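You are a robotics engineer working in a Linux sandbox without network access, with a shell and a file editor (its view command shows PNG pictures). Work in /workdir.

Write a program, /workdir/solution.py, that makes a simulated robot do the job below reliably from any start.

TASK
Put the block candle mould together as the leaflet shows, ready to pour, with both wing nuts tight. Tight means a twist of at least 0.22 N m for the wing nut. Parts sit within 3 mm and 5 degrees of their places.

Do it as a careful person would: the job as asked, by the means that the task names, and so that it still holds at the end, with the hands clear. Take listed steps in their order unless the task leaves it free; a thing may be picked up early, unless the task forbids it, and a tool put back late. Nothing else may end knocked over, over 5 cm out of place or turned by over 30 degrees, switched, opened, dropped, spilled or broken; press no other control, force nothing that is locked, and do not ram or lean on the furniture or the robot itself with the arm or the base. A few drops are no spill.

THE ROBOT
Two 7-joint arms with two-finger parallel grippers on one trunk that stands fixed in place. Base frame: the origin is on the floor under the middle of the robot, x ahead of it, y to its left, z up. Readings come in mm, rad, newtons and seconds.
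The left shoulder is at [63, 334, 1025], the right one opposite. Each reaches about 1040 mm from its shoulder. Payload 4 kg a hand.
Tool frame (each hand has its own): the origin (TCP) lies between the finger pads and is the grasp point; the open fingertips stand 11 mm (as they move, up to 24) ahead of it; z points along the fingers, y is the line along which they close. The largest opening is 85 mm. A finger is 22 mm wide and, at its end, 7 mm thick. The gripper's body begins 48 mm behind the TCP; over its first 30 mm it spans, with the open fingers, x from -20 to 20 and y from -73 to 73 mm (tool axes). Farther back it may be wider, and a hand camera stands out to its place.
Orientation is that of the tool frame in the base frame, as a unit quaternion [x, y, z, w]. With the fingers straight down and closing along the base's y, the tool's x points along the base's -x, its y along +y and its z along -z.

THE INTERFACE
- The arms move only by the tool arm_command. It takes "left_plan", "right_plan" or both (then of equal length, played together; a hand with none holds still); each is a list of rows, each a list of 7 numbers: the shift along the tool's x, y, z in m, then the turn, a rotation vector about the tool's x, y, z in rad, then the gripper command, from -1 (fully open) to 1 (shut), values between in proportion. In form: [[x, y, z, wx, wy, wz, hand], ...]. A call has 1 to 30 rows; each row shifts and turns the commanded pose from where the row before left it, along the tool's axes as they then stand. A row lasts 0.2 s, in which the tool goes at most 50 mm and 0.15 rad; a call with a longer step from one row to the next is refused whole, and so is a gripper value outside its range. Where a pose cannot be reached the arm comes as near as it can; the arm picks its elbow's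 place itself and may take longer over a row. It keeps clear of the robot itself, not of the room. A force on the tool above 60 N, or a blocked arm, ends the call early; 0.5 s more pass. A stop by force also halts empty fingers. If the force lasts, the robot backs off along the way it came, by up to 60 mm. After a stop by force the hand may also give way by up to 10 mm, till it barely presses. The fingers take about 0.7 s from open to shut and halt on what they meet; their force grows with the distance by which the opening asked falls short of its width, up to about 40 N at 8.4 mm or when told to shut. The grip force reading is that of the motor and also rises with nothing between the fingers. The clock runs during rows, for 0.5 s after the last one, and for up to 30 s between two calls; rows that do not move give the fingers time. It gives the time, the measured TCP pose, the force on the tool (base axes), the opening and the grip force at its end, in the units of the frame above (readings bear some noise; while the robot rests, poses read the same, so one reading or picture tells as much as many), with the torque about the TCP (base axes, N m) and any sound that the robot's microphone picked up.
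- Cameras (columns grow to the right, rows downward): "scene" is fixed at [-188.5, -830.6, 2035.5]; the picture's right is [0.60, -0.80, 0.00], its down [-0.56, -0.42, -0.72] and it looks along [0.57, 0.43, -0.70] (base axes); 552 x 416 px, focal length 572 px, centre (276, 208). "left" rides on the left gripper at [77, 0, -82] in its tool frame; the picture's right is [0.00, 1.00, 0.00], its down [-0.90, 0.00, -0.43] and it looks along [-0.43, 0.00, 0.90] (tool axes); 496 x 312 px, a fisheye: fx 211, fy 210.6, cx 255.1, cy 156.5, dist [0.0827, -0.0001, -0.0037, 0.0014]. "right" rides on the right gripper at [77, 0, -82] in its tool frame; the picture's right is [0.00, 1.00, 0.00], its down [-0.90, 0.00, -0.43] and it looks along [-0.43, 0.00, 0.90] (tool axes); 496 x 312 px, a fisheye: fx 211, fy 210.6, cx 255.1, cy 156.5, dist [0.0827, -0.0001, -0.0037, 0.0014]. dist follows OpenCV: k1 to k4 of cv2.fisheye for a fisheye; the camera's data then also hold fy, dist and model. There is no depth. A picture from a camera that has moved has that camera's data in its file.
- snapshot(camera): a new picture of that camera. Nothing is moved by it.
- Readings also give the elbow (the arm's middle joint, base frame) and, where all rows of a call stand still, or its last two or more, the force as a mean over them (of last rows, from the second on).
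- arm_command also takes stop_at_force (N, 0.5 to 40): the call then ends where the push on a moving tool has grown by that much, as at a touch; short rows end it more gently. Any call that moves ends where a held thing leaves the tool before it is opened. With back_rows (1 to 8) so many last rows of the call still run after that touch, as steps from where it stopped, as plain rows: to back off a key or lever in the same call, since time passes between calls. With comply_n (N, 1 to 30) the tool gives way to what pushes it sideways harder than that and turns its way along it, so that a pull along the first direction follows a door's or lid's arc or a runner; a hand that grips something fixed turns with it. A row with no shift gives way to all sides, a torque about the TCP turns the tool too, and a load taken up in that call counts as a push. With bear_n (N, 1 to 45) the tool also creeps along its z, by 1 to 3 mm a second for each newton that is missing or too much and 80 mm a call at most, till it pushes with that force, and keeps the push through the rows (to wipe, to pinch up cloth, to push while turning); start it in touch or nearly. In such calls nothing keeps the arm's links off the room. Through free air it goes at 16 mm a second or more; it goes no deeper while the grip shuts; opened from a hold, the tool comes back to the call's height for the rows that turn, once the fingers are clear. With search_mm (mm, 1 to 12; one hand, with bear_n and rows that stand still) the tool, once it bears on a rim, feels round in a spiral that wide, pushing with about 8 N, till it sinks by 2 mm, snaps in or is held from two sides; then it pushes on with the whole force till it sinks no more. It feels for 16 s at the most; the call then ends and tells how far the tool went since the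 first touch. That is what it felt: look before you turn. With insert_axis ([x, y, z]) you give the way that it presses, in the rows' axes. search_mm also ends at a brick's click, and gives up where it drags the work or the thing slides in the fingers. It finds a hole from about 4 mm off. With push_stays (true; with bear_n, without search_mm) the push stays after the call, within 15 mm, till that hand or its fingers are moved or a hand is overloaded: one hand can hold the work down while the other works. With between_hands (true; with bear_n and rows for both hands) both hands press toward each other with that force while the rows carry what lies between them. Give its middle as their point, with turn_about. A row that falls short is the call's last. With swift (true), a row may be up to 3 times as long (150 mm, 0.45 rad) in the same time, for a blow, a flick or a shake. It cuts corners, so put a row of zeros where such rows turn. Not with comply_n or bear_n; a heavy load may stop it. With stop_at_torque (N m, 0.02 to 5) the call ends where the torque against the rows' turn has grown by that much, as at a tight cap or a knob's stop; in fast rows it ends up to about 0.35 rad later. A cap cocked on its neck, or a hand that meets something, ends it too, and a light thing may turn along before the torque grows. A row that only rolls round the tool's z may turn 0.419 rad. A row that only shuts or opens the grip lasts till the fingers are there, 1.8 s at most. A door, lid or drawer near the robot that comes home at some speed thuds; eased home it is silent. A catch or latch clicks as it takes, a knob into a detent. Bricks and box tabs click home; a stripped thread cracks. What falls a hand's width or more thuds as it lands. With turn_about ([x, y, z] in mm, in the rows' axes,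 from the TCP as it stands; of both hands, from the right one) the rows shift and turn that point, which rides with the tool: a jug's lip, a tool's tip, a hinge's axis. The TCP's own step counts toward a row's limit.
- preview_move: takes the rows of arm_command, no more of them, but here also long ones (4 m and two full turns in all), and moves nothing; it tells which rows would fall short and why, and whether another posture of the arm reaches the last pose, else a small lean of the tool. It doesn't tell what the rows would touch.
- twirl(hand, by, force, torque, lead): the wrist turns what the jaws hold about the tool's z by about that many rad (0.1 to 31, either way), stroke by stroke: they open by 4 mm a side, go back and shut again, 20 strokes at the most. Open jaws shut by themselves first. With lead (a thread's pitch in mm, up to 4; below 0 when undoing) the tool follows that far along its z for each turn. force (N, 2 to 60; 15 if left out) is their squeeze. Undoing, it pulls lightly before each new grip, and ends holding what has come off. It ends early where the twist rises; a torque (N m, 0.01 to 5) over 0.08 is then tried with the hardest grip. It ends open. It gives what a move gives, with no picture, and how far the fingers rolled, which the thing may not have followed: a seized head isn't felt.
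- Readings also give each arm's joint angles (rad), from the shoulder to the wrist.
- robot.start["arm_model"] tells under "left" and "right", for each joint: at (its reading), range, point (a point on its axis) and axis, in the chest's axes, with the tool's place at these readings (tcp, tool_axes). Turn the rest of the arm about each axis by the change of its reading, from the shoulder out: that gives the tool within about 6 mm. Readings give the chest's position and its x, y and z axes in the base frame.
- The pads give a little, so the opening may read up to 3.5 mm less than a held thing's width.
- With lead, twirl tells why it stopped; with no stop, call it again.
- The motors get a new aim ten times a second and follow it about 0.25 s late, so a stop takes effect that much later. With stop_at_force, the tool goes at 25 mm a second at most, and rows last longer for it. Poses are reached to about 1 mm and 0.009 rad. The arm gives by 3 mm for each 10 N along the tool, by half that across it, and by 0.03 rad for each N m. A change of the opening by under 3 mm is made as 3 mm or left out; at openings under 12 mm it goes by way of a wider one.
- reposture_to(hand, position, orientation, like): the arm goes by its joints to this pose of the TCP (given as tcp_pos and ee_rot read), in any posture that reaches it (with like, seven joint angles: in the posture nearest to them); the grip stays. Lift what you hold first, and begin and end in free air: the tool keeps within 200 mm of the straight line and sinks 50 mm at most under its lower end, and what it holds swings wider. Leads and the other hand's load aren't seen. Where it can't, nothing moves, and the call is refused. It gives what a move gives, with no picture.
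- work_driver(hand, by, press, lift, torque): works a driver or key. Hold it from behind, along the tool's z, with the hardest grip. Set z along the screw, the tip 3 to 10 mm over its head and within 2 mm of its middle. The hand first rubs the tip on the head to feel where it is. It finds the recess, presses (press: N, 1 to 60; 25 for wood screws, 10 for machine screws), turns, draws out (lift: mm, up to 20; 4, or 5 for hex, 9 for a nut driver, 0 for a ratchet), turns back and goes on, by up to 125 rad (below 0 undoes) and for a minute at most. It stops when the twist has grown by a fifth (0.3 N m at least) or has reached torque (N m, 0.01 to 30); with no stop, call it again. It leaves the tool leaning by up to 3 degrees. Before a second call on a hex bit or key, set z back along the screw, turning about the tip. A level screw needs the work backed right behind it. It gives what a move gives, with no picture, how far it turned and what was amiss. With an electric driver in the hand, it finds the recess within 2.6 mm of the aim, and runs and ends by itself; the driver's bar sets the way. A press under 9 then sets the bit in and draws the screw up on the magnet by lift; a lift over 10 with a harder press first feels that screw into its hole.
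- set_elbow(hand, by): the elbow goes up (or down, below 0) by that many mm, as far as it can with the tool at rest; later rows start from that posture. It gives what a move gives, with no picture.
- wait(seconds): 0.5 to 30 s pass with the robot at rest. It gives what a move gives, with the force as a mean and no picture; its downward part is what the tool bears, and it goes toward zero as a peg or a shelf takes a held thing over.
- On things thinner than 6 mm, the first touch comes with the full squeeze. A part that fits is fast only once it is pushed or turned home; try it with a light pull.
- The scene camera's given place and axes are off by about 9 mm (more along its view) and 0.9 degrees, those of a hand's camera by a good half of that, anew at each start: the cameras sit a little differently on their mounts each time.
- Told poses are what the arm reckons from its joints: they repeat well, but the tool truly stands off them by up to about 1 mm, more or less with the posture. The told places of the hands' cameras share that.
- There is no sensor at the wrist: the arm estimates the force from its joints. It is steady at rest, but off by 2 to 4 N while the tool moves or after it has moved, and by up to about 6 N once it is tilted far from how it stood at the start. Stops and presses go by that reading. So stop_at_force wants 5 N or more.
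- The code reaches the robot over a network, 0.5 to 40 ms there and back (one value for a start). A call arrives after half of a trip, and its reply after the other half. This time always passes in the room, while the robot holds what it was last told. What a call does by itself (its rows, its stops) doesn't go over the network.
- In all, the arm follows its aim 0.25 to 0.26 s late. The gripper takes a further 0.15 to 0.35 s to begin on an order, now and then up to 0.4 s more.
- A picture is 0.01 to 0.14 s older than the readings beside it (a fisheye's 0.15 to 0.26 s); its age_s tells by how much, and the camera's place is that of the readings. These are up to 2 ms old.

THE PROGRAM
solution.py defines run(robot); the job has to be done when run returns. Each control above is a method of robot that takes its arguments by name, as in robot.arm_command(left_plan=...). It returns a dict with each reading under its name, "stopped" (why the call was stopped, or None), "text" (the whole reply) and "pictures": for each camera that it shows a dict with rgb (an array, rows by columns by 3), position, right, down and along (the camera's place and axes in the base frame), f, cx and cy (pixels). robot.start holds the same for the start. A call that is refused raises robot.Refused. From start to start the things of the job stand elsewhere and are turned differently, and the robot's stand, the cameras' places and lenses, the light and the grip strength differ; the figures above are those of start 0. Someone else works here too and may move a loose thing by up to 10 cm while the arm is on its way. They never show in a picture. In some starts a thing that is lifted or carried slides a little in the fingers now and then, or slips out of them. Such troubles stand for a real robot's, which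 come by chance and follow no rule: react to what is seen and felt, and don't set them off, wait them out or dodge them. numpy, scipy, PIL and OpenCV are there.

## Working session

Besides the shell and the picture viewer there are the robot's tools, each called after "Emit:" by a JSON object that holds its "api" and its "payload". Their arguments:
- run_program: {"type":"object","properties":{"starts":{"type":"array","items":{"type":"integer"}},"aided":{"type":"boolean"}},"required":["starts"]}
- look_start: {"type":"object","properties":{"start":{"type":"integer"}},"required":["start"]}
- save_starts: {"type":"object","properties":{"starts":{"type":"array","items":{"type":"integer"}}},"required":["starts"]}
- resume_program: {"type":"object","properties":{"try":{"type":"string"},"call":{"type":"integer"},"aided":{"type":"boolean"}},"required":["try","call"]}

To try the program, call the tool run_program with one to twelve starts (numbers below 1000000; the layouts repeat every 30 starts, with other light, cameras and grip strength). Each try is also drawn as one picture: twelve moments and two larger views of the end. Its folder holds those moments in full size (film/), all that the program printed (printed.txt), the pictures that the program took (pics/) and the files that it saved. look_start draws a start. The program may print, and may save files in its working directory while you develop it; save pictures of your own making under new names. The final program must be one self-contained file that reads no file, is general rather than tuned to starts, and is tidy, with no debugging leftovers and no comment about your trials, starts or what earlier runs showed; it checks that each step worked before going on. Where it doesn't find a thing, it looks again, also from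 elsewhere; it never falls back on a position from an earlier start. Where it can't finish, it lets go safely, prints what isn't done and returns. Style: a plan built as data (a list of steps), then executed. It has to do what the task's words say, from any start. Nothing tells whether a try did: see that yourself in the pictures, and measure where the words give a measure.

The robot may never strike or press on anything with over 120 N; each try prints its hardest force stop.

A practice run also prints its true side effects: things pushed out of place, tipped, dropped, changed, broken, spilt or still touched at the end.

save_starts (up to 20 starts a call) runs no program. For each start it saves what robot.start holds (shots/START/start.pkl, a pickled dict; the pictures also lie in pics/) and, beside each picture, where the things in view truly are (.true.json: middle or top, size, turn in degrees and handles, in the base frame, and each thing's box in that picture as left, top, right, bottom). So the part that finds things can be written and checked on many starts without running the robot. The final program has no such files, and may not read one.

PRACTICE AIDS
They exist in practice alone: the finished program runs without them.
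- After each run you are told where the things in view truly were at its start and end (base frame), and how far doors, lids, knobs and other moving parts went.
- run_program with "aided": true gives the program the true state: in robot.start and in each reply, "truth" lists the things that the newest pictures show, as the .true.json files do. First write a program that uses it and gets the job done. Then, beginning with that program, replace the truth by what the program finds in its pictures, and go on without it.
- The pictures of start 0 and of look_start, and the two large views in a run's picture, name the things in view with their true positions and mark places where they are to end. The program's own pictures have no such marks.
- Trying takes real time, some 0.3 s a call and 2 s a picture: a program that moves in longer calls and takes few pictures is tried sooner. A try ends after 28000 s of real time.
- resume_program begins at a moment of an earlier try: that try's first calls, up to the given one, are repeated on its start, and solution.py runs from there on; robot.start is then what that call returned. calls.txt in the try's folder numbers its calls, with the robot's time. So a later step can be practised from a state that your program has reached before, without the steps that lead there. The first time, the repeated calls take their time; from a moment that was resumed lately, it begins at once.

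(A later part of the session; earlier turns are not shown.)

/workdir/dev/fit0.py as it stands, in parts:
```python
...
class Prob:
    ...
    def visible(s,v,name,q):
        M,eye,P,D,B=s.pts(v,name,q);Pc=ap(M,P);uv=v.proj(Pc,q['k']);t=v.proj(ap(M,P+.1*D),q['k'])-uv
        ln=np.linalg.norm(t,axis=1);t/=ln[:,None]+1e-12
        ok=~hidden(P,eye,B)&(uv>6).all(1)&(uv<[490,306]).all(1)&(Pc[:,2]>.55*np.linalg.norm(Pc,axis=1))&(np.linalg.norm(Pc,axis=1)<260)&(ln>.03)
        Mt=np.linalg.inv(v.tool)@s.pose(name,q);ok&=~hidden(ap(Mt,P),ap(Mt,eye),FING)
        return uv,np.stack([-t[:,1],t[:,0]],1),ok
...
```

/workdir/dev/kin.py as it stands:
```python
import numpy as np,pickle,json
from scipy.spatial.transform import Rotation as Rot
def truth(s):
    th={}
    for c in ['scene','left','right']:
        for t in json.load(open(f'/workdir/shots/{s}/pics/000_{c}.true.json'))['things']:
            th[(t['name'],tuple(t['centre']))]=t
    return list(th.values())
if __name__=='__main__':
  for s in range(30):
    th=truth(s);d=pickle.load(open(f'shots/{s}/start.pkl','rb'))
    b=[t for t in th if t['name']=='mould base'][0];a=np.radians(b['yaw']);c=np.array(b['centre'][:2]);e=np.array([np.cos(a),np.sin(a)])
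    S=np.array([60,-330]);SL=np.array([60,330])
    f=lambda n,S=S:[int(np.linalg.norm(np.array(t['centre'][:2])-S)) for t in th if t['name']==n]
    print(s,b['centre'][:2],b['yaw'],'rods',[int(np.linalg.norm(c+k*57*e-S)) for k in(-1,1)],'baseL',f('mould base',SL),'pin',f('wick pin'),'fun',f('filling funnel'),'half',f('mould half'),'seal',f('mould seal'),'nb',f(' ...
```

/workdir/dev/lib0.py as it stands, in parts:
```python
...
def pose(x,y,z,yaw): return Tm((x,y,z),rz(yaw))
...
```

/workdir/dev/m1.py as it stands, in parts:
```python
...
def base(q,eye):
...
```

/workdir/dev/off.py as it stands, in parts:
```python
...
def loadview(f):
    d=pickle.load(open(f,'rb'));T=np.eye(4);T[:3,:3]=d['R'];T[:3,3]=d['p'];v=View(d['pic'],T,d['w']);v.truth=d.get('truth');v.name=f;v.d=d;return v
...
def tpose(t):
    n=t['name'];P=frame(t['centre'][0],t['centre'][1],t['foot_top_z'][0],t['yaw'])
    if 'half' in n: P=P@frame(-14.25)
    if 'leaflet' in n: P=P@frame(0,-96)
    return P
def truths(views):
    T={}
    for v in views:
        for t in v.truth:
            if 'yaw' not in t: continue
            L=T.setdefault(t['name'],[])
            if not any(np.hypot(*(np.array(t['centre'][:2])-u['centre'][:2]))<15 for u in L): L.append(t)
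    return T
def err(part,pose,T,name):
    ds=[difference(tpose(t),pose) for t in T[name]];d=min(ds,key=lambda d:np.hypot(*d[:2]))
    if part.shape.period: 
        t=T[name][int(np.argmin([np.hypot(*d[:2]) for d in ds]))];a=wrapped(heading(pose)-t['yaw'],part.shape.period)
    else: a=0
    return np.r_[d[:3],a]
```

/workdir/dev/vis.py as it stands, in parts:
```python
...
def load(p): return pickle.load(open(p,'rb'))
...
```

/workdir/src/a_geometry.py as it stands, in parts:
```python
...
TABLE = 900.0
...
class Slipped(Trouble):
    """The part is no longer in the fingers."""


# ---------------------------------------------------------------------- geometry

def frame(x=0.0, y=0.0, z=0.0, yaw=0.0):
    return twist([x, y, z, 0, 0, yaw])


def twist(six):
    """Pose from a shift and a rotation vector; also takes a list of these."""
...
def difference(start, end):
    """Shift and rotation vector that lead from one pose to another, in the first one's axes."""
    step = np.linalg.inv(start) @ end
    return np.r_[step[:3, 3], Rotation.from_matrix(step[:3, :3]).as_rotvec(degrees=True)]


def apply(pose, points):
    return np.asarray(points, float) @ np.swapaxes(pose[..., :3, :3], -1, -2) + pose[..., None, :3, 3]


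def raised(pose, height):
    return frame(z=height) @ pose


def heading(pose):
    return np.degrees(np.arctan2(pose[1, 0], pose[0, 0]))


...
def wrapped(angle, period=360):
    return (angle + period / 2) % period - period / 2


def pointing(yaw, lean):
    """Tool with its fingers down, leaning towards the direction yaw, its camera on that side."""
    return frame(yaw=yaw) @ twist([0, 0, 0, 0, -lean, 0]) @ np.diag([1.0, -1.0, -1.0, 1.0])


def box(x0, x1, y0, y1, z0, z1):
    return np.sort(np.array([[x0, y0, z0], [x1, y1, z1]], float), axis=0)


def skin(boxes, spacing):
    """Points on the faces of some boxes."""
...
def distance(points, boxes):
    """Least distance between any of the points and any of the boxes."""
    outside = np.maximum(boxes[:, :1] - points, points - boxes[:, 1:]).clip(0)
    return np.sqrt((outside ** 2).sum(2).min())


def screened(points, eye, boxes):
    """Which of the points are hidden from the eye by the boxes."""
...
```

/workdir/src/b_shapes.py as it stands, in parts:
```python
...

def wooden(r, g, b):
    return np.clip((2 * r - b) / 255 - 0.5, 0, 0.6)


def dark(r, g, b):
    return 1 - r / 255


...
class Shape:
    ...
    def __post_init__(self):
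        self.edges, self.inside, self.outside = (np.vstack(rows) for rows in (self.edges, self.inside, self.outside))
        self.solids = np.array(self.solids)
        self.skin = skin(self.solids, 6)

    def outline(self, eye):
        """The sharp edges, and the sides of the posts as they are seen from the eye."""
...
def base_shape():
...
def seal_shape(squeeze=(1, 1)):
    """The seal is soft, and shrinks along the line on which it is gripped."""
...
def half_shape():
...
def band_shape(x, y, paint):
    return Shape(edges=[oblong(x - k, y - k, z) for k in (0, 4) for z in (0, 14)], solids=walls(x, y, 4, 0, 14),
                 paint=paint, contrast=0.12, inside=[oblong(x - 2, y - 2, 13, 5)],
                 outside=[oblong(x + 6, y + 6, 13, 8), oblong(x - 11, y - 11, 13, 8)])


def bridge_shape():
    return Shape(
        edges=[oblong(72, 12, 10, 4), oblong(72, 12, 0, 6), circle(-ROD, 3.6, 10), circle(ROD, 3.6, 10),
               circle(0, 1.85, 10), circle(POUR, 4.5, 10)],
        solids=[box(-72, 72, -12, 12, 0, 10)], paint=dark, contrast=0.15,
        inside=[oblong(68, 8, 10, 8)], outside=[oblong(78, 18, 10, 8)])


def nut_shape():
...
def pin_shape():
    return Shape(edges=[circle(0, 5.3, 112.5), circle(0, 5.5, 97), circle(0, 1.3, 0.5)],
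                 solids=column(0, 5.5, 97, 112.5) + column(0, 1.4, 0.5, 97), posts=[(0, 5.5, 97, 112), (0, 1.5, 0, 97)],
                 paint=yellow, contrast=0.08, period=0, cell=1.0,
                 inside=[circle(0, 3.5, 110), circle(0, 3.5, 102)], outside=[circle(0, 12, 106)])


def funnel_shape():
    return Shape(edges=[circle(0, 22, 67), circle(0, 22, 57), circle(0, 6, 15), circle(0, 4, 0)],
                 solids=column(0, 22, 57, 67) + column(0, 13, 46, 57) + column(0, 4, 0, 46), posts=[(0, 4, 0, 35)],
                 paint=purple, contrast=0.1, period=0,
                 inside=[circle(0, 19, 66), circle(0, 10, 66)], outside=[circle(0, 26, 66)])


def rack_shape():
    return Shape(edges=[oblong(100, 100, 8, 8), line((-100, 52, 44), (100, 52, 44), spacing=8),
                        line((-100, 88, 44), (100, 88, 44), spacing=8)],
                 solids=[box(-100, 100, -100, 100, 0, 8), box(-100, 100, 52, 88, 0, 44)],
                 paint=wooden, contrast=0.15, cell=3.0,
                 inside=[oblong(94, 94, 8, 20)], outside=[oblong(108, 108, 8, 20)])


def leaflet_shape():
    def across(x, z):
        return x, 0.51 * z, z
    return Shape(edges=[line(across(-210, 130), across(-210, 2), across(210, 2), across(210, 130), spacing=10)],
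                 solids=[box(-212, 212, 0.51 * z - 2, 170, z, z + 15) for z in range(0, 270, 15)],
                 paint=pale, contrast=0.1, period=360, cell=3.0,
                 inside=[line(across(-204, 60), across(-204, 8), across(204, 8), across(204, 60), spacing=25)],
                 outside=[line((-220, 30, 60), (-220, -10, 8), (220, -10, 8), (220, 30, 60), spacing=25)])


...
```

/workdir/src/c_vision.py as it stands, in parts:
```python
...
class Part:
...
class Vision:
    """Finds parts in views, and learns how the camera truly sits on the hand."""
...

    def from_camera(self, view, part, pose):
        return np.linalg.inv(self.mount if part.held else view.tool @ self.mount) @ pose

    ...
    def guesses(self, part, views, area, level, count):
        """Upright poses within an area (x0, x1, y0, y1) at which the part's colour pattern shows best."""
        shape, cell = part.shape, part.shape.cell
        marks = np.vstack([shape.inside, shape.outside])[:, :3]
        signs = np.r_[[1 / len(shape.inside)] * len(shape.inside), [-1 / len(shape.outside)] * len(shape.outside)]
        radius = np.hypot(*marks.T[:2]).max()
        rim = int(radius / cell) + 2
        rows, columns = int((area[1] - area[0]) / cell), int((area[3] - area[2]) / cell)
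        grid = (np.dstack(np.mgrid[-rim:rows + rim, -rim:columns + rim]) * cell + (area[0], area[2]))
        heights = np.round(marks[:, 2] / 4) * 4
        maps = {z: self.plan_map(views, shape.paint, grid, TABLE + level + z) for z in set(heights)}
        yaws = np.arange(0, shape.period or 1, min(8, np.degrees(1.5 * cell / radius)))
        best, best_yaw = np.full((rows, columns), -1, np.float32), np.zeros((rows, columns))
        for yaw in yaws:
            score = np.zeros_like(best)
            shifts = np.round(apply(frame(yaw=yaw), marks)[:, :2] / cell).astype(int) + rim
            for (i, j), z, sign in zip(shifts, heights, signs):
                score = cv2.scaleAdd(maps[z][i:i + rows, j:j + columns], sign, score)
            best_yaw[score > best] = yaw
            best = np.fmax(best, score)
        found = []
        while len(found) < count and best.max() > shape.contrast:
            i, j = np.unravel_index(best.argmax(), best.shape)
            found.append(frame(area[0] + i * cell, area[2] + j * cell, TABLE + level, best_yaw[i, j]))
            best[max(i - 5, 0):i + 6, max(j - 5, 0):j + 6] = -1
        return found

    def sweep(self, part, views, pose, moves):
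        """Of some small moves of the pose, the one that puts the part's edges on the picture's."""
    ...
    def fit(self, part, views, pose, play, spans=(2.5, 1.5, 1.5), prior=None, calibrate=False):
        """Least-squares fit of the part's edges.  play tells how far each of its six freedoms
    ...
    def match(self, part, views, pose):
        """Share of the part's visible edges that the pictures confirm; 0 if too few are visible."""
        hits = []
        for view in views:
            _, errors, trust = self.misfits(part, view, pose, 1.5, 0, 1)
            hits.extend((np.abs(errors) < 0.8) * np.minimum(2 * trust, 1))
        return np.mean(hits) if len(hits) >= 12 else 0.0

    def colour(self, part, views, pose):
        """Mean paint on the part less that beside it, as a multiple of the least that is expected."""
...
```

```bash
cd /workdir && python3 - <<'EOF'
p='src/b_shapes.py';s=open(p).read()
a=s.index('def rack_shape');b=s.index('def leaflet_shape')
s=s[:a]+s[b:]
a=s.index('def wooden');b=s.index('def dark')
s=s[:a]+s[b:]
s=s.replace("solids=[box(-212, 212, 0.51 * z - 2, 170, z, z + 15) for z in range(0, 270, 15)],","solids=[box(-210, 210, 0.51 * z + 5, 190, z, z + 10) for z in range(0, 270, 10)],")
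s=s.replace("""        self.solids = np.array(self.solids)
        self.skin = skin(self.solids, 6)
""","""        self.solids = np.array(self.solids)
""")
open(p,'w').write(s)
p='src/c_vision.py';s=open(p).read()
s=s.replace("""            found.append(frame(area[0] + i * cell, area[2] + j * cell, TABLE + level, best_yaw[i, j]))
            best[max(i - 5, 0):i + 6, max(j - 5, 0):j + 6] = -1
        return found
""","""            pose = frame(area[0] + i * cell, area[2] + j * cell, TABLE + level, best_yaw[i, j])
            best[max(i - 5, 0):i + 6, max(j - 5, 0):j + 6] = -1
            if self.room(apply(pose, shape.solids.mean(1)), but=part) > 0:
                found.append(pose)
        return found
""")
s=s.replace("""    def from_camera(self""","""    def room(self, points, but=None):
        \"\"\"Least distance from some points to the parts that stand about.\"\"\"
        return min((distance(apply(np.linalg.inv(part.pose), points), part.shape.solids) for part in self.parts
                    if part is not but and part.pose is not None and not part.held), default=np.inf)

    def from_camera(self""",1)
open(p,'w').write(s)
EOF
cat > dev/t3.py <<'EOF'
import sys,time;sys.path.insert(0,'/workdir/dev')
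from off import *
STAND=(10,10,0.01,0.01,0.01,10)
def nudges(reach,step,turn,tstep):
    r=np.arange(-reach,reach+.01,step);a=np.arange(-turn,turn+.01,tstep)
    return [(x,y,0,0,0,t) for x in r for y in r for t in a]
mounts=pickle.load(open('dev/mounts.pkl','rb'))
SH=[('leaflet',leaflet_shape(),0),('mould seal',seal_shape(),0),('wide clamp band',band_shape(30.8,25.8,blue),0),('narrow clamp band',band_shape(27.8,22.8,yellow),0),('mould half',half_shape(),0),('mould half',half_shape(),0),
 ('mould bridge',bridge_shape(),16),('filling funnel',funnel_shape(),30),('wing nut',nut_shape(),8),('wing nut',nut_shape(),8),('wick pin',pin_shape(),12)]
res={}
for s in range(100,112):
    sv=[loadview(f'runs/017_start{s}/sv{i}.pkl') for i in range(5)]
    T=truths(sv);base=Part('base',base_shape());base.pose=mounts[s][1];parts=[Part(n,sh,(l,)) for n,sh,l in SH];V=Vision([base]+parts);V.mount=mounts[s][0]
    for part in parts:
        out=[];c=[];name=part.name
        for g in V.guesses(part,sv,(490,860,-620,300),part.levels[0],6):
            near=sorted(sv,key=lambda v:np.hypot(*((v.tool@V.mount)[:2,3]-g[:2,3])))[:2]
            p=V.sweep(part,near,g,nudges(3,1,6,2));p=V.fit(part,near,p,STAND)
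            e=err(part,p,T,name);m=V.match(part,near,p);k=V.colour(part,near,p)
            c.append((m*min(k,1),p,f"{'*' if np.hypot(*e[:2])<4 and abs(e[3])<10 else ' '}[{e[0]:.1f} {e[1]:.1f} {e[3]:.1f}] m{m:.2f} c{k:.1f}"))
        c.sort(key=lambda a:-a[0])
        if c: part.pose=c[0][1]
        res.setdefault(name,[]).append(f'{s} '+' |'.join(a[2] for a in c[:4]))
for n in ['leaflet','wing nut','wick pin']: print(n);print('\n'.join(res[n]))
EOF
python3 dev/t3.py; python3 -c "
import pickle;d=pickle.load(open('runs/017_start100/sv1.pkl','rb'));print({k:v for k,v in d['pic'].items() if k!='rgb'},d['p'])"
```

```text
leaflet
100 *[0.8 2.1 0.0] m0.74 c1.8 | [389.7 -11.0 -2.7] m0.52 c2.3 | [344.6 -7.7 -2.9] m0.43 c2.0 | [375.5 -9.5 -2.8] m0.40 c2.0
101 *[-1.2 1.1 1.0] m0.70 c2.1 | [-139.8 0.7 0.3] m0.47 c1.9 | [545.4 9.7 2.6] m0.38 c2.0 | [534.2 9.3 2.5] m0.36 c2.1
102 *[2.1 1.6 -0.9] m0.81 c1.9 | [-135.3 4.0 -1.0] m0.61 c1.6 | [-43.4 2.5 -0.9] m0.56 c1.5 | [631.0 8.2 -4.8] m0.40 c1.7
103 *[-1.3 -0.3 0.5] m0.60 c2.0 | [-12.5 0.9 -0.0] m0.55 c1.9 | [-139.0 -0.3 -0.3] m0.44 c2.0 | [542.5 -3.8 7.7] m0.37 c2.2
104 *[-1.1 1.4 0.2] m0.81 c2.0 | [-8.1 1.6 0.2] m0.78 c1.8 | [-44.1 1.3 0.3] m0.56 c1.4 | [529.1 22.2 5.0] m0.35 c1.9
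105 *[0.5 3.0 0.3] m0.79 c1.9 | [-28.7 3.1 0.2] m0.64 c1.0 | [-50.7 2.9 0.3] m0.59 c1.1 | [428.7 -42.0 14.5] m0.41 c1.8
106 *[-1.3 2.3 -0.1] m0.84 c1.7 | [416.9 -17.3 -4.8] m0.39 c2.1 | [382.8 -14.9 -4.5] m0.35 c2.3 | [384.8 -15.6 -4.0] m0.35 c2.3
107 *[0.9 0.2 0.5] m0.83 c1.7 | [-136.8 -0.8 0.5] m0.64 c1.5 | [-5.4 -0.6 -1.3] m0.44 c1.7 | [483.3 4.7 -9.1] m0.19 c2.0
108 *[-0.3 -0.9 0.2] m0.65 c1.8 | [-138.3 0.4 -0.6] m0.49 c1.8 | [-88.5 0.0 -0.3] m0.36 c1.6 | [-47.8 -0.2 -0.2] m0.34 c1.5
109 *[-0.3 0.0 -0.2] m0.89 c2.5 |*[0.1 0.3 -0.1] m0.86 c2.5 | [-137.7 0.6 -0.2] m0.64 c2.0 | [-64.2 0.4 -0.1] m0.56 c1.9
110 *[1.2 0.1 0.3] m0.64 c2.1 | [-30.4 0.7 0.1] m0.63 c1.3 | [-137.0 0.4 0.1] m0.59 c1.7 | [-86.6 0.3 0.3] m0.52 c1.6
111 *[-0.5 1.2 -0.3] m0.85 c2.3 | [-138.5 1.9 -0.3] m0.67 c1.9 | [-11.3 3.7 -4.4] m0.61 c1.2 | [-44.8 1.5 -0.3] m0.58 c1.8
wing nut
100  [-472.9 -180.4 89.3] m0.57 c7.9 | [-427.9 -207.9 11.8] m0.56 c5.9 | [-473.4 -192.9 87.7] m0.54 c8.1 | [-473.7 -199.9 86.3] m0.53 c5.5
100 *[1.6 0.2 -0.7] m0.85 c2.8 | [-427.9 -207.9 11.8] m0.56 c5.9 | [-426.1 -202.2 44.1] m0.52 c5.2 | [-435.0 -205.2 18.0] m0.51 c7.0
101  [-437.2 -129.3 -22.2] m0.60 c6.8 | [-443.5 -126.5 -20.5] m0.49 c5.3 | [-421.3 -169.1 48.2] m0.44 c5.1 | [-458.4 -134.3 56.7] m0.44 c6.1
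101  [-453.7 -166.3 -28.7] m0.45 c7.1 | [-421.3 -169.1 48.2] m0.44 c5.1 | [-422.1 -137.7 -33.8] m0.43 c6.6 | [-464.8 -149.1 71.2] m0.37 c6.4
102  [-504.7 -147.8 7.7] m0.64 c6.2 | [-519.3 -165.7 -79.3] m0.57 c5.8 | [-517.7 -172.9 -81.1] m0.51 c6.5 | [-518.1 -170.7 -80.5] m0.50 c6.4
102  [-517.7 -172.9 -81.1] m0.51 c6.5 | [-518.1 -170.7 -80.5] m0.50 c6.4 | [-470.0 -179.5 31.1] m0.49 c4.9 | [-511.0 -186.0 -13.8] m0.49 c4.2
103  [-488.6 -101.9 -3.7] m0.53 c7.2 | [-482.3 -102.9 -8.0] m0.52 c7.2 | [-477.0 -60.8 -8.2] m0.52 c6.9 | [-494.0 -101.3 -7.2] m0.49 c7.5
103  [-483.8 -59.7 -9.0] m0.58 c6.5 | [-461.0 -83.6 80.1] m0.58 c7.9 | [-461.0 -84.0 82.2] m0.58 c7.9 | [-477.0 -60.8 -8.2] m0.52 c6.9
104  [-501.5 -132.1 81.7] m0.53 c6.4 | [-458.4 -131.5 -32.7] m0.50 c5.1 | [-495.1 -120.8 -11.0] m0.48 c3.7 | [-504.9 -154.1 81.0] m0.46 c4.8
104 *[-0.1 0.6 -0.4] m0.83 c2.8 |*[0.2 0.9 1.2] m0.77 c3.3 | [-458.4 -131.5 -32.7] m0.50 c5.1 | [-495.1 -120.9 -10.2] m0.48 c3.8
105 *[0.7 1.5 1.4] m0.80 c4.1 | [-577.5 18.8 -83.7] m0.54 c8.1 | [-564.3 -2.9 -4.4] m0.52 c6.0 | [-528.7 4.8 24.0] m0.52 c5.5
105  [-577.5 18.8 -83.7] m0.54 c8.1 | [-564.3 -2.9 -4.4] m0.52 c6.0 | [-528.7 4.8 24.0] m0.52 c5.5 | [-533.2 39.9 -8.5] m0.51 c5.5
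106 *[0.2 1.7 3.8] m0.78 c4.3 | [-435.4 -151.7 10.5] m0.51 c4.5 | [-432.4 -156.0 -33.2] m0.46 c4.9 | [-439.3 -153.8 14.2] m0.46 c5.4
106 *[-0.4 0.9 0.6] m0.75 c4.1 | [-435.4 -151.7 10.5] m0.51 c4.5 | [-432.4 -156.0 -33.2] m0.46 c4.9 | [-439.3 -153.8 14.2] m0.46 c5.4
107  [-420.4 -186.4 11.4] m0.57 c7.3 | [-403.4 -183.2 12.7] m0.51 c6.8 | [-417.2 -184.2 4.1] m0.51 c6.8 | [-409.9 -184.6 12.5] m0.47 c7.0
107  [-403.5 -183.3 13.0] m0.47 c6.8 | [-431.0 -215.4 -69.7] m0.47 c6.8 | [-432.3 -212.1 -86.2] m0.39 c6.6 | [-384.3 -210.1 68.6] m0.37 c4.4
108  [-483.3 -361.6 -45.7] m0.49 c8.0 | [-493.6 -352.5 -38.5] m0.48 c4.4 | [-483.9 -360.5 -44.9] m0.47 c7.9 | [-462.7 -318.1 27.1] m0.47 c5.2
108 *[0.7 0.6 0.1] m0.67 c3.6 | [-462.7 -318.1 27.1] m0.47 c5.2 | [-458.3 -320.9 -6.3] m0.42 c4.6 | [-470.5 -320.2 37.6] m0.41 c5.9
109  [-440.5 -100.9 -17.9] m0.45 c6.7 | [-459.9 -96.5 -19.1] m0.44 c7.4 | [-467.3 -94.8 -17.7] m0.43 c5.6 | [-437.2 -106.2 -42.4] m0.42 c5.5
109  [-433.6 -131.3 66.6] m0.39 c7.0 | [-484.5 -119.0 80.2] m0.38 c7.3 | [-474.9 -132.8 -35.7] m0.38 c6.7 | [-439.0 -134.4 44.1] m0.36 c4.9
110  [-527.2 -294.8 -54.3] m0.52 c6.6 | [-522.6 -301.8 -59.0] m0.47 c7.2 | [-505.5 -262.3 27.8] m0.47 c7.0 | [-500.2 -259.4 24.7] m0.46 c5.4
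110 *[-1.0 -0.1 1.0] m0.74 c4.1 | [-479.5 -291.4 55.2] m0.48 c5.9 | [-505.5 -262.3 27.8] m0.47 c7.0 | [-500.2 -259.4 24.7] m0.46 c5.4
111  [-488.7 -85.4 12.7] m0.57 c6.1 | [-484.8 -84.5 12.9] m0.52 c5.0 | [-522.9 -114.9 -76.6] m0.50 c7.1 | [-524.9 -107.2 -76.0] m0.50 c6.3
111 *[0.8 1.6 -0.7] m0.78 c4.1 | [-522.9 -114.9 -76.6] m0.50 c7.1 | [-524.9 -107.2 -76.0] m0.50 c6.3 | [-522.9 -114.5 -76.5] m0.50 c7.1
wick pin
100 *[1.0 1.1 0.0] m0.70 c1.9 | [-460.3 -213.1 0.0] m0.31 c0.8 | [-486.4 -204.5 0.0] m0.23 c1.6 | [-482.9 -179.3 0.0] m0.20 c1.3
101 *[-1.9 0.8 0.0] m0.79 c1.2 | [-492.1 -172.5 0.0] m0.26 c1.1 | [-406.8 -167.6 0.0] m0.26 c1.3 | [-429.9 -155.6 0.0] m0.23 c1.3
102 *[2.0 0.1 0.0] m0.73 c1.2 | [-477.7 -192.1 0.0] m0.51 c1.9 | [-527.2 -192.1 0.0] m0.24 c1.0 | [-526.9 -169.7 0.0] m0.22 c1.0
103 *[-1.7 -0.9 0.0] m0.64 c1.9 | [-450.6 -108.8 0.0] m0.29 c1.7 | [-445.7 -88.1 0.0] m0.26 c1.7 | [-447.9 -87.1 0.0] m0.24 c1.4
104 *[-0.3 0.5 0.0] m0.72 c1.6 | [-469.1 -135.6 0.0] m0.34 c1.6 | [-447.6 -168.9 0.0] m0.24 c1.5 | [-462.1 -167.3 0.0] m0.22 c1.0
105 *[0.3 2.3 0.0] m0.70 c1.4 | [-555.5 39.7 0.0] m0.28 c1.6 | [-560.4 23.7 0.0] m0.24 c0.9 | [-554.0 34.3 0.0] m0.24 c0.9
106 *[-0.9 1.7 0.0] m0.69 c1.6 | [-446.3 -198.5 0.0] m0.37 c1.4 | [-503.1 -181.6 0.0] m0.20 c1.0 | [91.4 -87.2 0.0] m0.23 c0.8
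107 *[-0.8 -2.0 0.0] m0.60 c1.7 | [-416.2 -238.8 0.0] m0.40 c0.8 | [-392.2 -233.3 0.0] m0.24 c1.7 | [-469.7 -239.7 0.0] m0.18 c1.4
108 *[-0.2 0.4 0.0] m0.71 c1.4 | [-515.4 -368.4 0.0] m0.21 c1.8 | [-528.0 -348.9 0.0] m0.21 c1.5 | [-512.9 -366.4 0.0] m0.20 c1.5
109 *[-1.0 0.5 0.0] m0.74 c0.9 | [-474.1 -140.0 0.0] m0.34 c1.5 | [-425.9 -145.9 0.0] m0.24 c1.8 | [-451.3 -141.0 0.0] m0.19 c1.2
110 *[-1.1 -1.0 0.0] m0.71 c1.6 | [-554.5 -276.6 0.0] m0.30 c1.5 | [-558.0 -279.1 0.0] m0.28 c1.7 | [-543.4 -299.9 0.0] m0.18 c1.9
111 *[1.0 2.3 0.0] m0.77 c1.6 | [-476.9 -131.9 0.0] m0.32 c2.1 | [-475.6 -103.5 0.0] m0.32 c1.4 | [-525.9 -106.2 0.0] m0.24 c1.0
{'position': array([ 559.8, -349.3, 1251.7]), 'right': array([ 0.0012, -1.    , -0.0019]), 'down': array([-1.    , -0.0012,  0.0066]), 'along': array([-0.0066,  0.0018, -1.    ]), 'f': 211.0, 'cx': 255.1, 'cy': 156.5, 'fy': 210.6, 'dist': array([ 0.0827, -0.0001, -0.0037,  0.0014]), 'model': 'fisheye', 'age_s': 0.201} [ 525.2 -349.1 1144.7]
```

```bash
cd /workdir && cat > dev/t4.py <<'EOF'
import sys,time;sys.path.insert(0,'/workdir/dev')
from off import *
STAND=(10,10,0.01,0.01,0.01,10)
def nudges(reach,step,turn,tstep):
    r=np.arange(-reach,reach+.01,step);a=np.arange(-turn,turn+.01,tstep)
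    return [(x,y,0,0,0,t) for x in r for y in r for t in a]
mounts=pickle.load(open('dev/mounts.pkl','rb'))
SH={'mould seal':seal_shape(),'narrow clamp band':band_shape(27.8,22.8,yellow),'mould half':half_shape(),'mould bridge':bridge_shape(),'filling funnel':funnel_shape(),'wing nut':nut_shape(),'wick pin':pin_shape(),'mould base':base_shape()}
CL={'mould seal':['mould_seal'],'narrow clamp band':['narrow_clamp_band'],'mould half':['mould_half0','mould_half1'],'mould bridge':['bridge'],'filling funnel':['funnel'],'wing nut':['nut'],'wick pin':['pin'],'mould base':['cal2']}
for mode in ['cal','cal+sv','cal z','cal+sv z']:
  E={};M={}
  for s in range(100,112):
    sv=[loadview(f'runs/017_start{s}/sv{i}.pkl') for i in range(5)];cal=[loadview(f'runs/017_start{s}/cal{i}.pkl') for i in range(5)]
    T=truths(sv);parts=[Part(n,SH[n],pose=tpose(t)) for n in SH for t in T[n]];base=parts[-1];V=Vision(parts);V.mount=mounts[s][0]
    play=(10,10,1,0.01,0.01,10) if 'z' in mode else STAND
    base.pose=V.fit(base,cal+(sv if 'sv' in mode else []),mounts[s][1],play,spans=(3,2,1.5,1.5),calibrate=True)
    if 'z' in mode: E.setdefault('z',[]).append([base.pose[2,3]-900]*4)
    for n in CL:
        for f in CL[n]:
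            v=loadview(f'runs/017_start{s}/{f}.pkl')
            part=min([p for p in parts if p.name==n],key=lambda p:np.hypot(*(p.pose[:2,3]-v.tool[:2,3]))+(0 if n!='mould half' else 1000*((heading(p.pose)>0)!=(f[-1]=='1'))))
            p=V.fit(part,[v],V.sweep(part,[v],part.pose,nudges(3,1,4,2)),STAND)
            t=min(T[n],key=lambda t:np.hypot(*(tpose(t)[:2,3]-p[:2,3])));d=p[:3,3]-tpose(t)[:3,3]
            E.setdefault(n,[]).append([d[0],d[1],wrapped(heading(p)-t['yaw']),V.match(part,[v],p)])
  print(mode)
  for n in E: print('  ',n.ljust(18),np.mean(E[n],0),np.std(E[n],0))
EOF
python3 dev/t4.py
```

```text
cal
   mould seal         [ 0.18 -0.55  0.05  0.95] [0.38 1.07 0.62 0.07]
   narrow clamp band  [ 0.33 -0.08  0.39  0.77] [1.1  0.7  0.47 0.08]
   mould half         [ 0.28 -1.1  -0.    0.74] [0.87 0.91 0.87 0.06]
   mould bridge       [ 0.07 -0.24  0.25  0.88] [0.55 0.83 0.39 0.03]
   filling funnel     [-0.04 -0.94  0.67  0.76] [0.66 1.04 3.4  0.04]
   wing nut           [-0.19 -0.11  0.08  0.78] [0.55 1.19 0.56 0.05]
   wick pin           [-0.94 -0.33  1.    0.83] [0.64 0.73 3.11 0.05]
   mould base         [   0.48   -0.04 -119.63    0.81] [  0.76   0.68 133.93   0.04]
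cal+sv
   mould seal         [ 0.04 -0.34 -0.01  0.97] [0.37 1.05 0.57 0.04]
   narrow clamp band  [0.19 0.16 0.21 0.83] [1.07 0.65 0.38 0.06]
   mould half         [ 0.36 -0.95 -0.22  0.73] [0.92 0.85 0.98 0.06]
   mould bridge       [ 0.1  -0.21  0.06  0.91] [0.55 0.78 0.34 0.03]
   filling funnel     [-0.01 -1.06  2.16  0.77] [0.69 1.04 2.64 0.04]
   wing nut           [-0.09  0.07 -0.21  0.77] [0.56 1.16 0.51 0.05]
   wick pin           [-0.75 -0.4   1.67  0.83] [0.63 0.74 2.43 0.04]
   mould base         [   0.3     0.17 -119.78    0.81] [  0.78   0.7  133.97   0.03]
cal z
   z                  [-0.84 -0.84 -0.84 -0.84] [0.5 0.5 0.5 0.5]
   mould seal         [ 0.34 -0.53  0.24  0.96] [0.36 1.05 0.61 0.06]
   narrow clamp band  [0.37 0.02 0.23 0.8 ] [1.   0.72 0.5  0.09]
   mould half         [ 0.4  -1.05 -0.07  0.72] [0.84 0.88 0.92 0.07]
   mould bridge       [ 0.12 -0.19  0.23  0.9 ] [0.56 0.75 0.39 0.04]
   filling funnel     [-0.   -0.9   0.5   0.76] [0.69 1.05 3.38 0.05]
   wing nut           [-0.08  0.11  0.04  0.77] [0.53 1.14 0.61 0.05]
   wick pin           [-0.79 -0.33  1.17  0.84] [0.61 0.72 2.76 0.04]
   mould base         [   0.48   -0.04 -119.64    0.81] [  0.76   0.69 133.92   0.04]
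cal+sv z
   z                  [-0.74 -0.74 -0.74 -0.74] [0.47 0.47 0.47 0.47]
   mould seal         [ 0.19 -0.32  0.04  0.98] [0.36 1.06 0.51 0.04]
   narrow clamp band  [0.27 0.26 0.07 0.82] [1.01 0.64 0.41 0.06]
   mould half         [ 0.48 -0.92 -0.27  0.71] [0.94 0.89 1.04 0.07]
   mould bridge       [ 0.18 -0.23  0.06  0.9 ] [0.56 0.78 0.35 0.03]
   filling funnel     [-0.06 -1.06  1.33  0.75] [0.81 1.01 2.98 0.06]
   wing nut           [-0.01  0.1  -0.13  0.77] [0.53 1.17 0.59 0.05]
   wick pin           [-0.59 -0.42  1.67  0.83] [0.61 0.72 2.81 0.04]
   mould base         [   0.32    0.19 -119.78    0.81] [  0.79   0.7  133.98   0.04]
```

```bash
cd /workdir && cat > src/c_vision.py <<'EOF'


# ------------------------------------------------------------------------ vision

CAMERA = frame(77, 0, -82) @ twist([0, 0, 0, 0, -25.5, 0]) @ frame(yaw=90)
CAMERA_PLAY = (6, 6, 6, 0.6, 0.6, 0.6)
ARM_PLAY = 0.35
UPRIGHT = (10, 10, 0, 0, 0, 10)
NUDGES = twist([(x, y, 0, 0, 0, turn) for x, y, turn in product(range(-3, 4), range(-3, 4), range(-6, 7, 2))])
CONFIRMED = 0.42     # least share of a part's edges that must show where its model has them


def fingertip(opening):
    """How far the fingertips stand ahead of the TCP."""
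    return np.sqrt(57.5 ** 2 - (opening / 2 - 5.7) ** 2) - 33


def finger_boxes(opening):
    half, tip = opening / 2, fingertip(opening)
    rows = ((11, half, half + 7, tip - 38, tip), (11, half + 7, half + 13.5, tip - 44, tip - 6),
            (19.5, half + 1, half + 33, tip - 57, tip - 44), (19.5, 0, 71, -92, min(tip - 54, -49)),
            (19.5, half / 2, half + 33, -60, tip - 52))
    return np.array([box(-x, x, k * y0, k * y1, z0, z1) for x, y0, y1, z0, z1 in rows for k in (1, -1)])


@dataclass(eq=False)
class Part:
    name: str
    shape: Shape
    grips: tuple = ()
    levels: tuple = (0,)                   # heights over the table at which it may stand
    pose: Optional[np.ndarray] = None      # in the base frame; in the tool frame while it is held
    held: bool = False


class View:
    """A picture of the hand camera, with the tool's pose and opening when it was taken."""

    def __init__(self, picture, tool, opening):
        self.lens = {key: picture[key] for key in ("f", "fy", "cx", "cy", "dist")}
        self.image = np.asarray(picture["rgb"], np.float32)
        self.tool, self.fingers = tool, finger_boxes(opening)
        smooth = cv2.GaussianBlur(self.image, (0, 0), 0.7)
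        across, down = (cv2.Sobel(smooth, -1, k, 1 - k, scale=1 / 8) for k in (1, 0))
        self.slopes = np.dstack([(across * across).sum(2), 2 * (across * down).sum(2), (down * down).sum(2)])

    def project(self, points):
        """Pixels of points that are given in the camera's frame."""
        lens, radius = self.lens, np.hypot(points[..., 0], points[..., 1]) + 1e-9
        angle = np.arctan2(radius, points[..., 2]).clip(0, 1.5)
        bent = angle * np.polyval([*lens["dist"][::-1], 1], angle * angle) / radius
        return np.stack([lens["cx"] + lens["f"] * bent * points[..., 0],
                         lens["cy"] + lens["fy"] * bent * points[..., 1]], -1)

    def covers(self, pixels):
        middle = np.array([self.lens["cx"], self.lens["cy"]])
        return ((pixels > 3) & (pixels < np.array(self.image.shape[1::-1]) - 4)).all(-1) & (
            np.linalg.norm(pixels - middle, axis=-1) < 1.05 * self.lens["f"])

    def normals(self, points, directions):
        along = self.project(points + 0.1 * directions) - self.project(points)
        length = np.linalg.norm(along, axis=-1, keepdims=True) + 1e-12
        return along[..., ::-1] * (-1, 1) / length, length[..., 0] * 10

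    def nearest_edges(self, pixels, normals, span):
        """Offset along each normal to the likeliest edge within span pixels, and its strength."""
        steps = np.arange(-span - 1, span + 1.01, 0.25)
        probes = pixels[:, None] + steps[:, None] * normals[:, None]
        profile = sum(sample(self.image, probes + k * normals[:, None, ::-1] * (-1, 1), cv2.INTER_CUBIC)
                      for k in (-1, 0, 1)) / 3
        slope, steps = np.linalg.norm(profile[:, 4:] - profile[:, :-4], axis=2), steps[3:-3]
        before, here, after = slope[:, :-2], slope[:, 1:-1], slope[:, 2:]
        merit = np.sqrt(here) * (here >= before) * (here >= after) * np.exp(-(steps / span) ** 2)
        best = np.arange(len(pixels)), merit.argmax(1)
        bend = np.minimum(before[best] - 2 * here[best] + after[best], -1e-6)
        offset = steps[best[1]] + np.clip(0.125 * (before[best] - after[best]) / bend, -0.2, 0.2)
        return offset, here[best] * (merit[best] > 0)


def sample(image, pixels, mode=cv2.INTER_LINEAR):
    return cv2.remap(image, pixels.astype(np.float32), None, mode, borderMode=cv2.BORDER_REPLICATE)


class Vision:
    """Finds parts in views, and learns how the camera truly sits on the hand."""

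    def __init__(self, parts):
        self.parts, self.mount = parts, CAMERA

    def standing(self, but=None):
        return [part for part in self.parts if part is not but and part.pose is not None and not part.held]

    def room(self, points, but=None):
        """Least distance from some points to the parts that stand about."""
        return min((distance(apply(np.linalg.inv(part.pose), points), part.shape.solids)
                    for part in self.standing(but)), default=np.inf)

    def from_camera(self, view, part, pose):
        return np.linalg.inv(self.mount if part.held else view.tool @ self.mount) @ pose

    def pixels(self, view, part, pose, points):
        return view.project(apply(self.from_camera(view, part, pose), points[:, :3]))

    def in_sight(self, view, part, pose, points):
        """Which of a part's points are hidden by neither the fingers nor any part."""
        seen = self.from_camera(view, part, pose)
        points = apply(seen, points[:, :3])
        clear = view.covers(view.project(points))
        screens = [(np.linalg.inv(self.mount), view.fingers), (seen, part.shape.solids)]
        screens += [(self.from_camera(view, other, other.pose), other.shape.solids)
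                    for other in self.parts if other is not part and other.pose is not None]
        for place, solids in screens:
            back = np.linalg.inv(place)
            clear[clear] = ~screened(apply(back, points[clear]), back[:3, 3], solids)
        return clear

    def visible_edges(self, view, part, pose):
        """Points on the edges that show in a view, with the edges' normals in the picture."""
        seen = self.from_camera(view, part, pose)
        edges = part.shape.outline(np.linalg.inv(seen)[:3, 3])
        normals, stretch = view.normals(apply(seen, edges[:, :3]), edges[:, 3:] @ seen[:3, :3].T)
        keep = self.in_sight(view, part, pose, edges) & (stretch > 0.15)
        return edges[keep, :3], normals[keep]

    def painted(self, view, part):
        """How strongly each pixel has the part's colour.  Brass is told from other yellow things by their places."""
        colour = part.shape.paint(*view.image.transpose(2, 0, 1)).clip(0)
        for other in self.standing(part):
            if other.shape.paint is part.shape.paint is yellow:
                rim = np.vstack([other.shape.outside[:, :3] - (0, 0, depth) for depth in (0, 14)])
                cv2.fillConvexPoly(colour, cv2.convexHull(np.int32(self.pixels(view, other, other.pose, rim))), 0)
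        return colour

    def plan_map(self, part, views, grid, height):
        """The part's colour as the views show it on a level plane; a view counts most where it looks straight down."""
        points = np.dstack([grid, np.full(grid.shape[:2], height)])
        total, weights = 0, 0
        for view in views:
            camera = view.tool @ self.mount
            seen = apply(np.linalg.inv(camera), points)
            pixels = view.project(seen)
            weight = view.covers(pixels) * ((camera[2, 3] - height) / np.linalg.norm(seen, axis=2)) ** 4
            total, weights = total + weight * sample(self.painted(view, part), pixels), weights + weight
        return np.float32(total / np.where(weights > 0.01, weights, np.nan))

    def guesses(self, part, views, area, level, count=6):
        """Free upright poses within an area (x0, x1, y0, y1) at which the part's colour pattern shows best."""
        shape, cell = part.shape, part.shape.cell
        marks = np.vstack([shape.inside, shape.outside])[:, :3]
        signs = np.r_[[1 / len(shape.inside)] * len(shape.inside), [-1 / len(shape.outside)] * len(shape.outside)]
        radius = np.hypot(*marks.T[:2]).max()
        rim, apart = int(radius / cell) + 2, int(max(5, radius / cell / 6))
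        rows, columns = int((area[1] - area[0]) / cell), int((area[3] - area[2]) / cell)
        grid = (np.dstack(np.mgrid[-rim:rows + rim, -rim:columns + rim]) * cell + (area[0], area[2]))
        heights = np.round(marks[:, 2] / 4) * 4
        maps = {z: self.plan_map(part, views, grid, TABLE + level + z) for z in set(heights)}
        best, best_yaw = np.full((rows, columns), -1, np.float32), np.zeros((rows, columns))
        for yaw in np.arange(0, shape.period or 1, min(8, np.degrees(1.5 * cell / radius))):
            score = np.zeros_like(best)
            shifts = np.round(apply(frame(yaw=yaw), marks)[:, :2] / cell).astype(int) + rim
            for (i, j), z, sign in zip(shifts, heights, signs):
                score = cv2.scaleAdd(maps[z][i:i + rows, j:j + columns], sign, score)
            best_yaw[score > best] = yaw
            best = np.fmax(best, score)
        found = []
        while len(found) < count and best.max() > 0.7 * shape.contrast:
            i, j = np.unravel_index(best.argmax(), best.shape)
            pose = frame(area[0] + i * cell, area[2] + j * cell, TABLE + level, best_yaw[i, j])
            best[max(i - apart, 0):i + apart + 1, max(j - apart, 0):j + apart + 1] = -1
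            if self.room(apply(pose, shape.solids.mean(1)), but=part) > 0:
                found.append(pose)
        return found

    def sweep(self, part, views, pose, poses):
        """Of some poses near one, that which puts the part's edges on those in the pictures."""
        total = np.zeros(len(poses))
        for view in views:
            points, normals = self.visible_edges(view, part, pose)
            if len(points):
                slopes = sample(view.slopes, self.pixels(view, part, poses, points))
                x, y = normals.T
                strength = np.sqrt((slopes * np.stack([x * x, x * y, y * y], 1)).sum(2).clip(0))
                total += (strength / (strength + 12)).sum(1)
        return poses[total.argmax()] if total.any() else pose

    def fit(self, part, views, pose, play, spans=(2.5, 1.5, 1.5), prior=None, pivot=np.eye(4), calibrate=False):
        """Least-squares fit of the part's edges.  play tells how far the part may be expected to
        have shifted and turned from the prior, at the pivot.  To calibrate, the camera's mount is fitted too."""
        prior = pose if prior is None else prior
        spread = np.r_[play, np.multiply(CAMERA_PLAY, calibrate), [ARM_PLAY * (len(views) > 1)] * 3 * len(views)]
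        stiffness = 1 / np.maximum(spread, 1e-4) ** 2
        for span in spans:
            rows = [self.misfits(part, view, pose, span, pivot, k, len(views)) for k, view in enumerate(views)]
            slopes, errors, trust = (np.concatenate(column) for column in zip(*rows))
            drift = np.r_[difference(prior @ pivot, pose @ pivot), difference(CAMERA, self.mount) * calibrate,
                          np.zeros(3 * len(views))]
            step = np.zeros(len(spread))
            for _ in range(8):
                weight = 4 * trust / (1 + ((errors - slopes @ step) / (0.25 * span)) ** 2)
                step = np.linalg.solve(slopes.T @ (weight[:, None] * slopes) + np.diag(stiffness),
                                       slopes.T @ (weight * errors) - stiffness * drift)
            pose = pose @ pivot @ twist(step[:6]) @ np.linalg.inv(pivot)
            if calibrate:
                self.mount = self.mount @ twist(step[6:12])
        return pose

    def misfits(self, part, view, pose, span, pivot=np.eye(4), index=0, count=1):
        """For each edge point: how its pixel moves with the unknowns, how far off it is, and its weight."""
        points, normals = self.visible_edges(view, part, pose)
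        slopes = np.zeros((len(points), 12 + 3 * count))
        if not len(points):
            return slopes, np.zeros(0), np.zeros(0)
        seen = self.from_camera(view, part, pose)
        placed = apply(seen, points)
        pixels = view.project(placed)
        errors, strength = view.nearest_edges(pixels, normals, span)
        pull = np.stack([((view.project(placed + 0.01 * e) - pixels) * normals).sum(1) * 100 for e in np.eye(3)], 1)
        own, lever = pull @ (seen @ pivot)[:3, :3], apply(np.linalg.inv(pivot), points)
        slopes[:, :12] = np.hstack([own, np.radians(np.cross(lever, own)), -pull, np.radians(np.cross(pull, placed))])
        slopes[:, 12 + 3 * index:15 + 3 * index] = pull
        return slopes, errors, np.clip((strength - 4) / 20, 0, 1)

    def match(self, part, views, pose):
        """Share of the part's visible edges that the pictures confirm; 0 if too few are visible."""
        hits = []
        for view in views:
            _, errors, trust = self.misfits(part, view, pose, 1.5)
            hits.extend((np.abs(errors) < 0.8) * np.minimum(2 * trust, 1))
        return np.mean(hits) if len(hits) >= 12 else 0.0

    def colour(self, part, views, pose):
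        """Mean paint on the part less that beside it, as a multiple of the least that is expected."""
        means = []
        for marks in (part.shape.inside, part.shape.outside):
            values = []
            for view in views:
                pixels = self.pixels(view, part, pose, marks)
                values.extend(sample(self.painted(view, part), pixels[None])[0][view.covers(pixels)])
            means.append(np.mean(values) if values else 0.0)
        return (means[0] - means[1]) / part.shape.contrast

    def refined(self, part, views, pose):
        """An upright pose made exact in the two views that are nearest to it, and how sure it is (0 if not at all)."""
        views = sorted(views, key=lambda view: np.hypot(*(view.tool @ self.mount - pose)[:2, 3]))[:2]
        pose = self.fit(part, views, self.sweep(part, views, pose, pose @ NUDGES), UPRIGHT)
        match, colour = self.match(part, views, pose), self.colour(part, views, pose)
        return pose, match * colour * (match > CONFIRMED and colour > 0.7)

    def find(self, part, views, area):
        """Set the pose of a part that stands upright within an area, and tell whether it was found."""
        poses = [pose for level in part.levels for pose in self.guesses(part, views, area, level)]
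        poses += [] if part.pose is None else [part.pose]
        pose, merit = max((self.refined(part, views, pose) for pose in poses), key=lambda pair: pair[1],
                          default=(None, 0))
        if merit:
            turned = pose @ frame(yaw=180)
            if part.shape.period == 180:
                pose = min(pose, turned, key=lambda either: abs(wrapped(heading(either) + 90)))
            elif part.shape.period == 360:
                pose = max(pose, turned, key=lambda either: self.match(part, views, either))
            part.pose = pose
        return merit > 0
EOF
cat > src/d_arm.py <<'EOF'


# --------------------------------------------------------------------------- arm

OPEN = 85.0
SHOULDER = np.array([60.0, -330.0, 1025.0])
WRIST = 309.5        # from the wrist to the TCP
REACH = 724.0        # from the shoulder to the wrist, a little short of a straight arm
SWING = 115.0        # how far the camera's side may be turned from facing away from the shoulder
CRUISE = 155.0       # height over the table at which the hand and its load pass over the parts
ELBOW_UP = [0, 0.5, 0, 1, 0, 1.6, 0]
HAND = skin([box(-54, -33, -20, 20, -120, -85), box(39, 72, -12, 12, -124, -104), box(64, 101, -22, 22, -116, -83),
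             box(-37.5, 37.5, -37.5, 37.5, -131, -103), box(-45, 70, -45, 45, -220, -131)], 9)


def hand_points(opening):
    fingers = finger_boxes(opening)
    return np.vstack([skin(fingers[:4], 4), skin(fingers[4:], 8), HAND])


def bearing(pose):
    """Direction from the shoulder to a pose."""
    return np.degrees(np.arctan2(*(pose[:3, 3] - SHOULDER)[1::-1]))


def tool_yaw(tool):
    return np.degrees(np.arctan2(tool[0, 1], -tool[1, 1]))


def within_reach(tool):
    """The pose, drawn level towards the shoulder as far as the arm's length demands."""
    x, y, z = (tool @ (0, 0, -WRIST, 1))[:3] - SHOULDER
    excess = max(0, 1 - np.sqrt(max(REACH ** 2 - z ** 2, 0)) / np.hypot(x, y))
    return frame(-excess * x, -excess * y) @ tool


def reachable(tool):
    return np.allclose(within_reach(tool), tool) and abs(wrapped(tool_yaw(tool) - bearing(tool))) <= SWING


def ascent(tool, points):
    """Poses that take the tool up until some points of its own are all at the cruising height."""
    rise = max(TABLE + CRUISE - apply(tool, points)[:, 2].min(), 0)
    return [tool] + [within_reach(raised(tool, height)) for height in np.linspace(0, rise, int(rise / 12) + 2)[1:]]


def crossing(start, end):
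    """Poses from one to another that never turn the camera's side to the robot."""
    turn = tool_yaw(end) - tool_yaw(start)
    rest = difference(frame(yaw=turn) @ start, end)[3:]
    poses = []
    for share in np.linspace(0, 1, int(max(offset(start, end) / 40, abs(turn) / 8)) + 2)[1:]:
        pose = frame(yaw=share * turn) @ start @ twist([0, 0, 0, *share * rest])
        pose[:3, 3] = start[:3, 3] + share * (end - start)[:3, 3]
        poses.append(within_reach(pose))
    return poses


class Arm:
    """One arm: its latest readings, and its moves."""

    def __init__(self, robot, side):
        self.robot, self.side, self.opening = robot, side, OPEN
        self.read(robot.start)

    def read(self, reply):
        self.tool = frame(*reply[f"{self.side}_tcp_pos"])
        self.tool[:3, :3] = Rotation.from_quat(reply[f"{self.side}_ee_rot"]).as_matrix()
        self.width, self.torque = reply[f"{self.side}_grip_width"], reply[f"{self.side}_ft_torque"][2]

    def play(self, steps, **limits):
        """Run steps of the tool; tell whether one of the given limits ended them."""
        rows = [[*np.divide(step[:3], 1000).tolist(), *np.radians(step[3:]).tolist(), float(1 - 2 * self.opening / OPEN)]
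                for step in steps]
        for first in range(0, len(rows), 30):
            reply = self.robot.arm_command(**{f"{self.side}_plan": rows[first:first + 30]}, **limits)
            self.read(reply)
            if reply["stopped"]:
                if "left the tool" in reply["stopped"]:
                    raise Slipped("the part slipped out of the fingers")
                if not limits:
                    raise Blocked(reply["stopped"])
                return True
        return False

    def move(self, *poses, stride=35, turn=8, **limits):
        """Go through some poses, by at most stride mm and turn degrees a row."""
        steps = []
        for start, end in zip((self.tool, *poses), poses):
            whole = difference(start, end)
            count = int(max(np.linalg.norm(whole[:3]) / stride, np.linalg.norm(whole[3:]) / turn)) + 1
            marks = start @ twist(np.linspace(0, 1, count + 1)[:, None] * whole)
            steps += [difference(a, b) for a, b in zip(marks, marks[1:])]
        return self.play(steps, **limits)

    def settle(self, goal, tolerance=0.3):
        """Go to a pose nearby, and take out what the arm falls short of it."""
        self.move(goal, stride=10)
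        for _ in range(5):
            error = difference(self.tool, goal)
            if np.hypot(*(goal - self.tool)[:2, 3]) < tolerance and np.linalg.norm(error[3:]) < tolerance:
                break
            if offset(self.tool, goal) > 5:
                raise Blocked("the arm can't reach the part's place")
            self.play([0.7 * error, np.zeros(6)])

    def grip(self, opening):
        if opening != self.opening:
            self.opening = opening
            self.play([np.zeros(6)])

    def rest(self):
        self.read(self.robot.wait(seconds=0.5))

    def unfold(self, x, y):
        """Go up, and then with the elbow high to a place over the robot's side of the table."""
        self.move(raised(self.tool, max(TABLE + 300 - self.tool[2, 3], 0)))
        self.read(self.robot.reposture_to(hand=self.side, position=[x, y, TABLE + 300], orientation=[1, 0, 0, 0],
                                          like=ELBOW_UP))

    def look(self):
        self.rest()
        return View(self.robot.snapshot(camera=self.side)["pictures"][self.side], self.tool, self.width)
EOF
python3 - <<'EOF'
p='/workdir/src/a_geometry.py';s=open(p).read()
s=s.replace('''    """The part is no longer in the fingers."""
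''','''    """The part is no longer in the fingers."""


class Blocked(Trouble):
    """A move didn't get through."""
''')
s=s.replace('''def raised(''','''def offset(one, other):
    return np.linalg.norm((one - other)[:3, 3])


def raised(''')
open(p,'w').write(s)
EOF
python3 -c "
import sys;sys.path.insert(0,'dev')
from off import *
print(Rotation.from_matrix(pointing(0,0)[:3,:3]).as_quat(), tool_yaw(pointing(30,20)), len(hand_points(20)))
from kin import truth
for t in truth(0): print(t)
" | cut -c1-200
```

```text
[1. 0. 0. 0.] 29.999999999999996 3050
{'name': 'mould base', 'centre': [622.0, -209.0, 967.0], 'size': [170.0, 110.0, 133.0], 'yaw': -99.0, 'tilt': 0, 'foot_top_z': [900.0, 1033.0], 'box': [369, 223, 420, 257]}
{'name': 'mould seal', 'centre': [661.0, -49.0, 906.0], 'size': [64.0, 54.0, 12.0], 'yaw': -66.0, 'tilt': 0, 'foot_top_z': [900.0, 912.0], 'box': [414, 234, 432, 251]}
{'name': 'mould half', 'centre': [655.0, 78.0, 945.0], 'size': [28.0, 47.0, 90.0], 'yaw': -83.0, 'tilt': 0, 'foot_top_z': [900.0, 990.0], 'box': [438, 226, 469, 263]}
{'name': 'mould half', 'centre': [556.0, 165.0, 945.0], 'size': [28.0, 47.0, 90.0], 'yaw': 103.0, 'tilt': 0, 'foot_top_z': [900.0, 990.0], 'box': [465, 204, 494, 239]}
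{'name': 'wide clamp band', 'centre': [552.0, -61.0, 907.0], 'size': [62.0, 52.0, 14.0], 'yaw': -83.0, 'tilt': 0, 'foot_top_z': [900.0, 914.0], 'box': [423, 212, 445, 231]}
{'name': 'narrow clamp band', 'centre': [647.0, 155.0, 907.0], 'size': [56.0, 46.0, 14.0], 'yaw': -57.0, 'tilt': 0, 'foot_top_z': [900.0, 914.0], 'box': [454, 224, 468, 240]}
{'name': 'mould bridge', 'centre': [614.0, -484.0, 921.0], 'size': [144.0, 24.0, 10.0], 'yaw': -102.0, 'tilt': 0, 'foot_top_z': [916.0, 926.0], 'box': [285, 244, 333, 262]}
{'name': 'wick pin', 'centre': [761.0, -466.0, 968.0], 'size': [11.0, 11.0, 113.0], 'yaw': -102.0, 'tilt': 1, 'foot_top_z': [912.0, 1025.0], 'box': [308, 285, 319, 311]}
{'name': 'filling funnel', 'centre': [742.0, -553.0, 963.0], 'size': [44.0, 44.0, 67.0], 'yaw': -102.0, 'tilt': 0, 'foot_top_z': [930.0, 997.0], 'box': [278, 284, 295, 302]}
{'name': 'wing nut', 'centre': [687.0, -454.0, 918.0], 'size': [36.0, 14.0, 21.0], 'yaw': -110.0, 'tilt': 0, 'foot_top_z': [908.0, 929.0], 'box': [311, 262, 322, 271]}
{'name': 'wing nut', 'centre': [668.0, -542.0, 918.0], 'size': [36.0, 14.0, 21.0], 'yaw': -94.0, 'tilt': 0, 'foot_top_z': [908.0, 929.0], 'box': [283, 260, 295, 269]}
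{'name': 'leaflet', 'centre': [824.0, 53.0, 1033.0], 'size': [420.0, 193.0, 265.0], 'yaw': -93.0, 'tilt': 0, 'foot_top_z': [900.0, 1165.0], 'box': [399, 230, 503, 346]}
```

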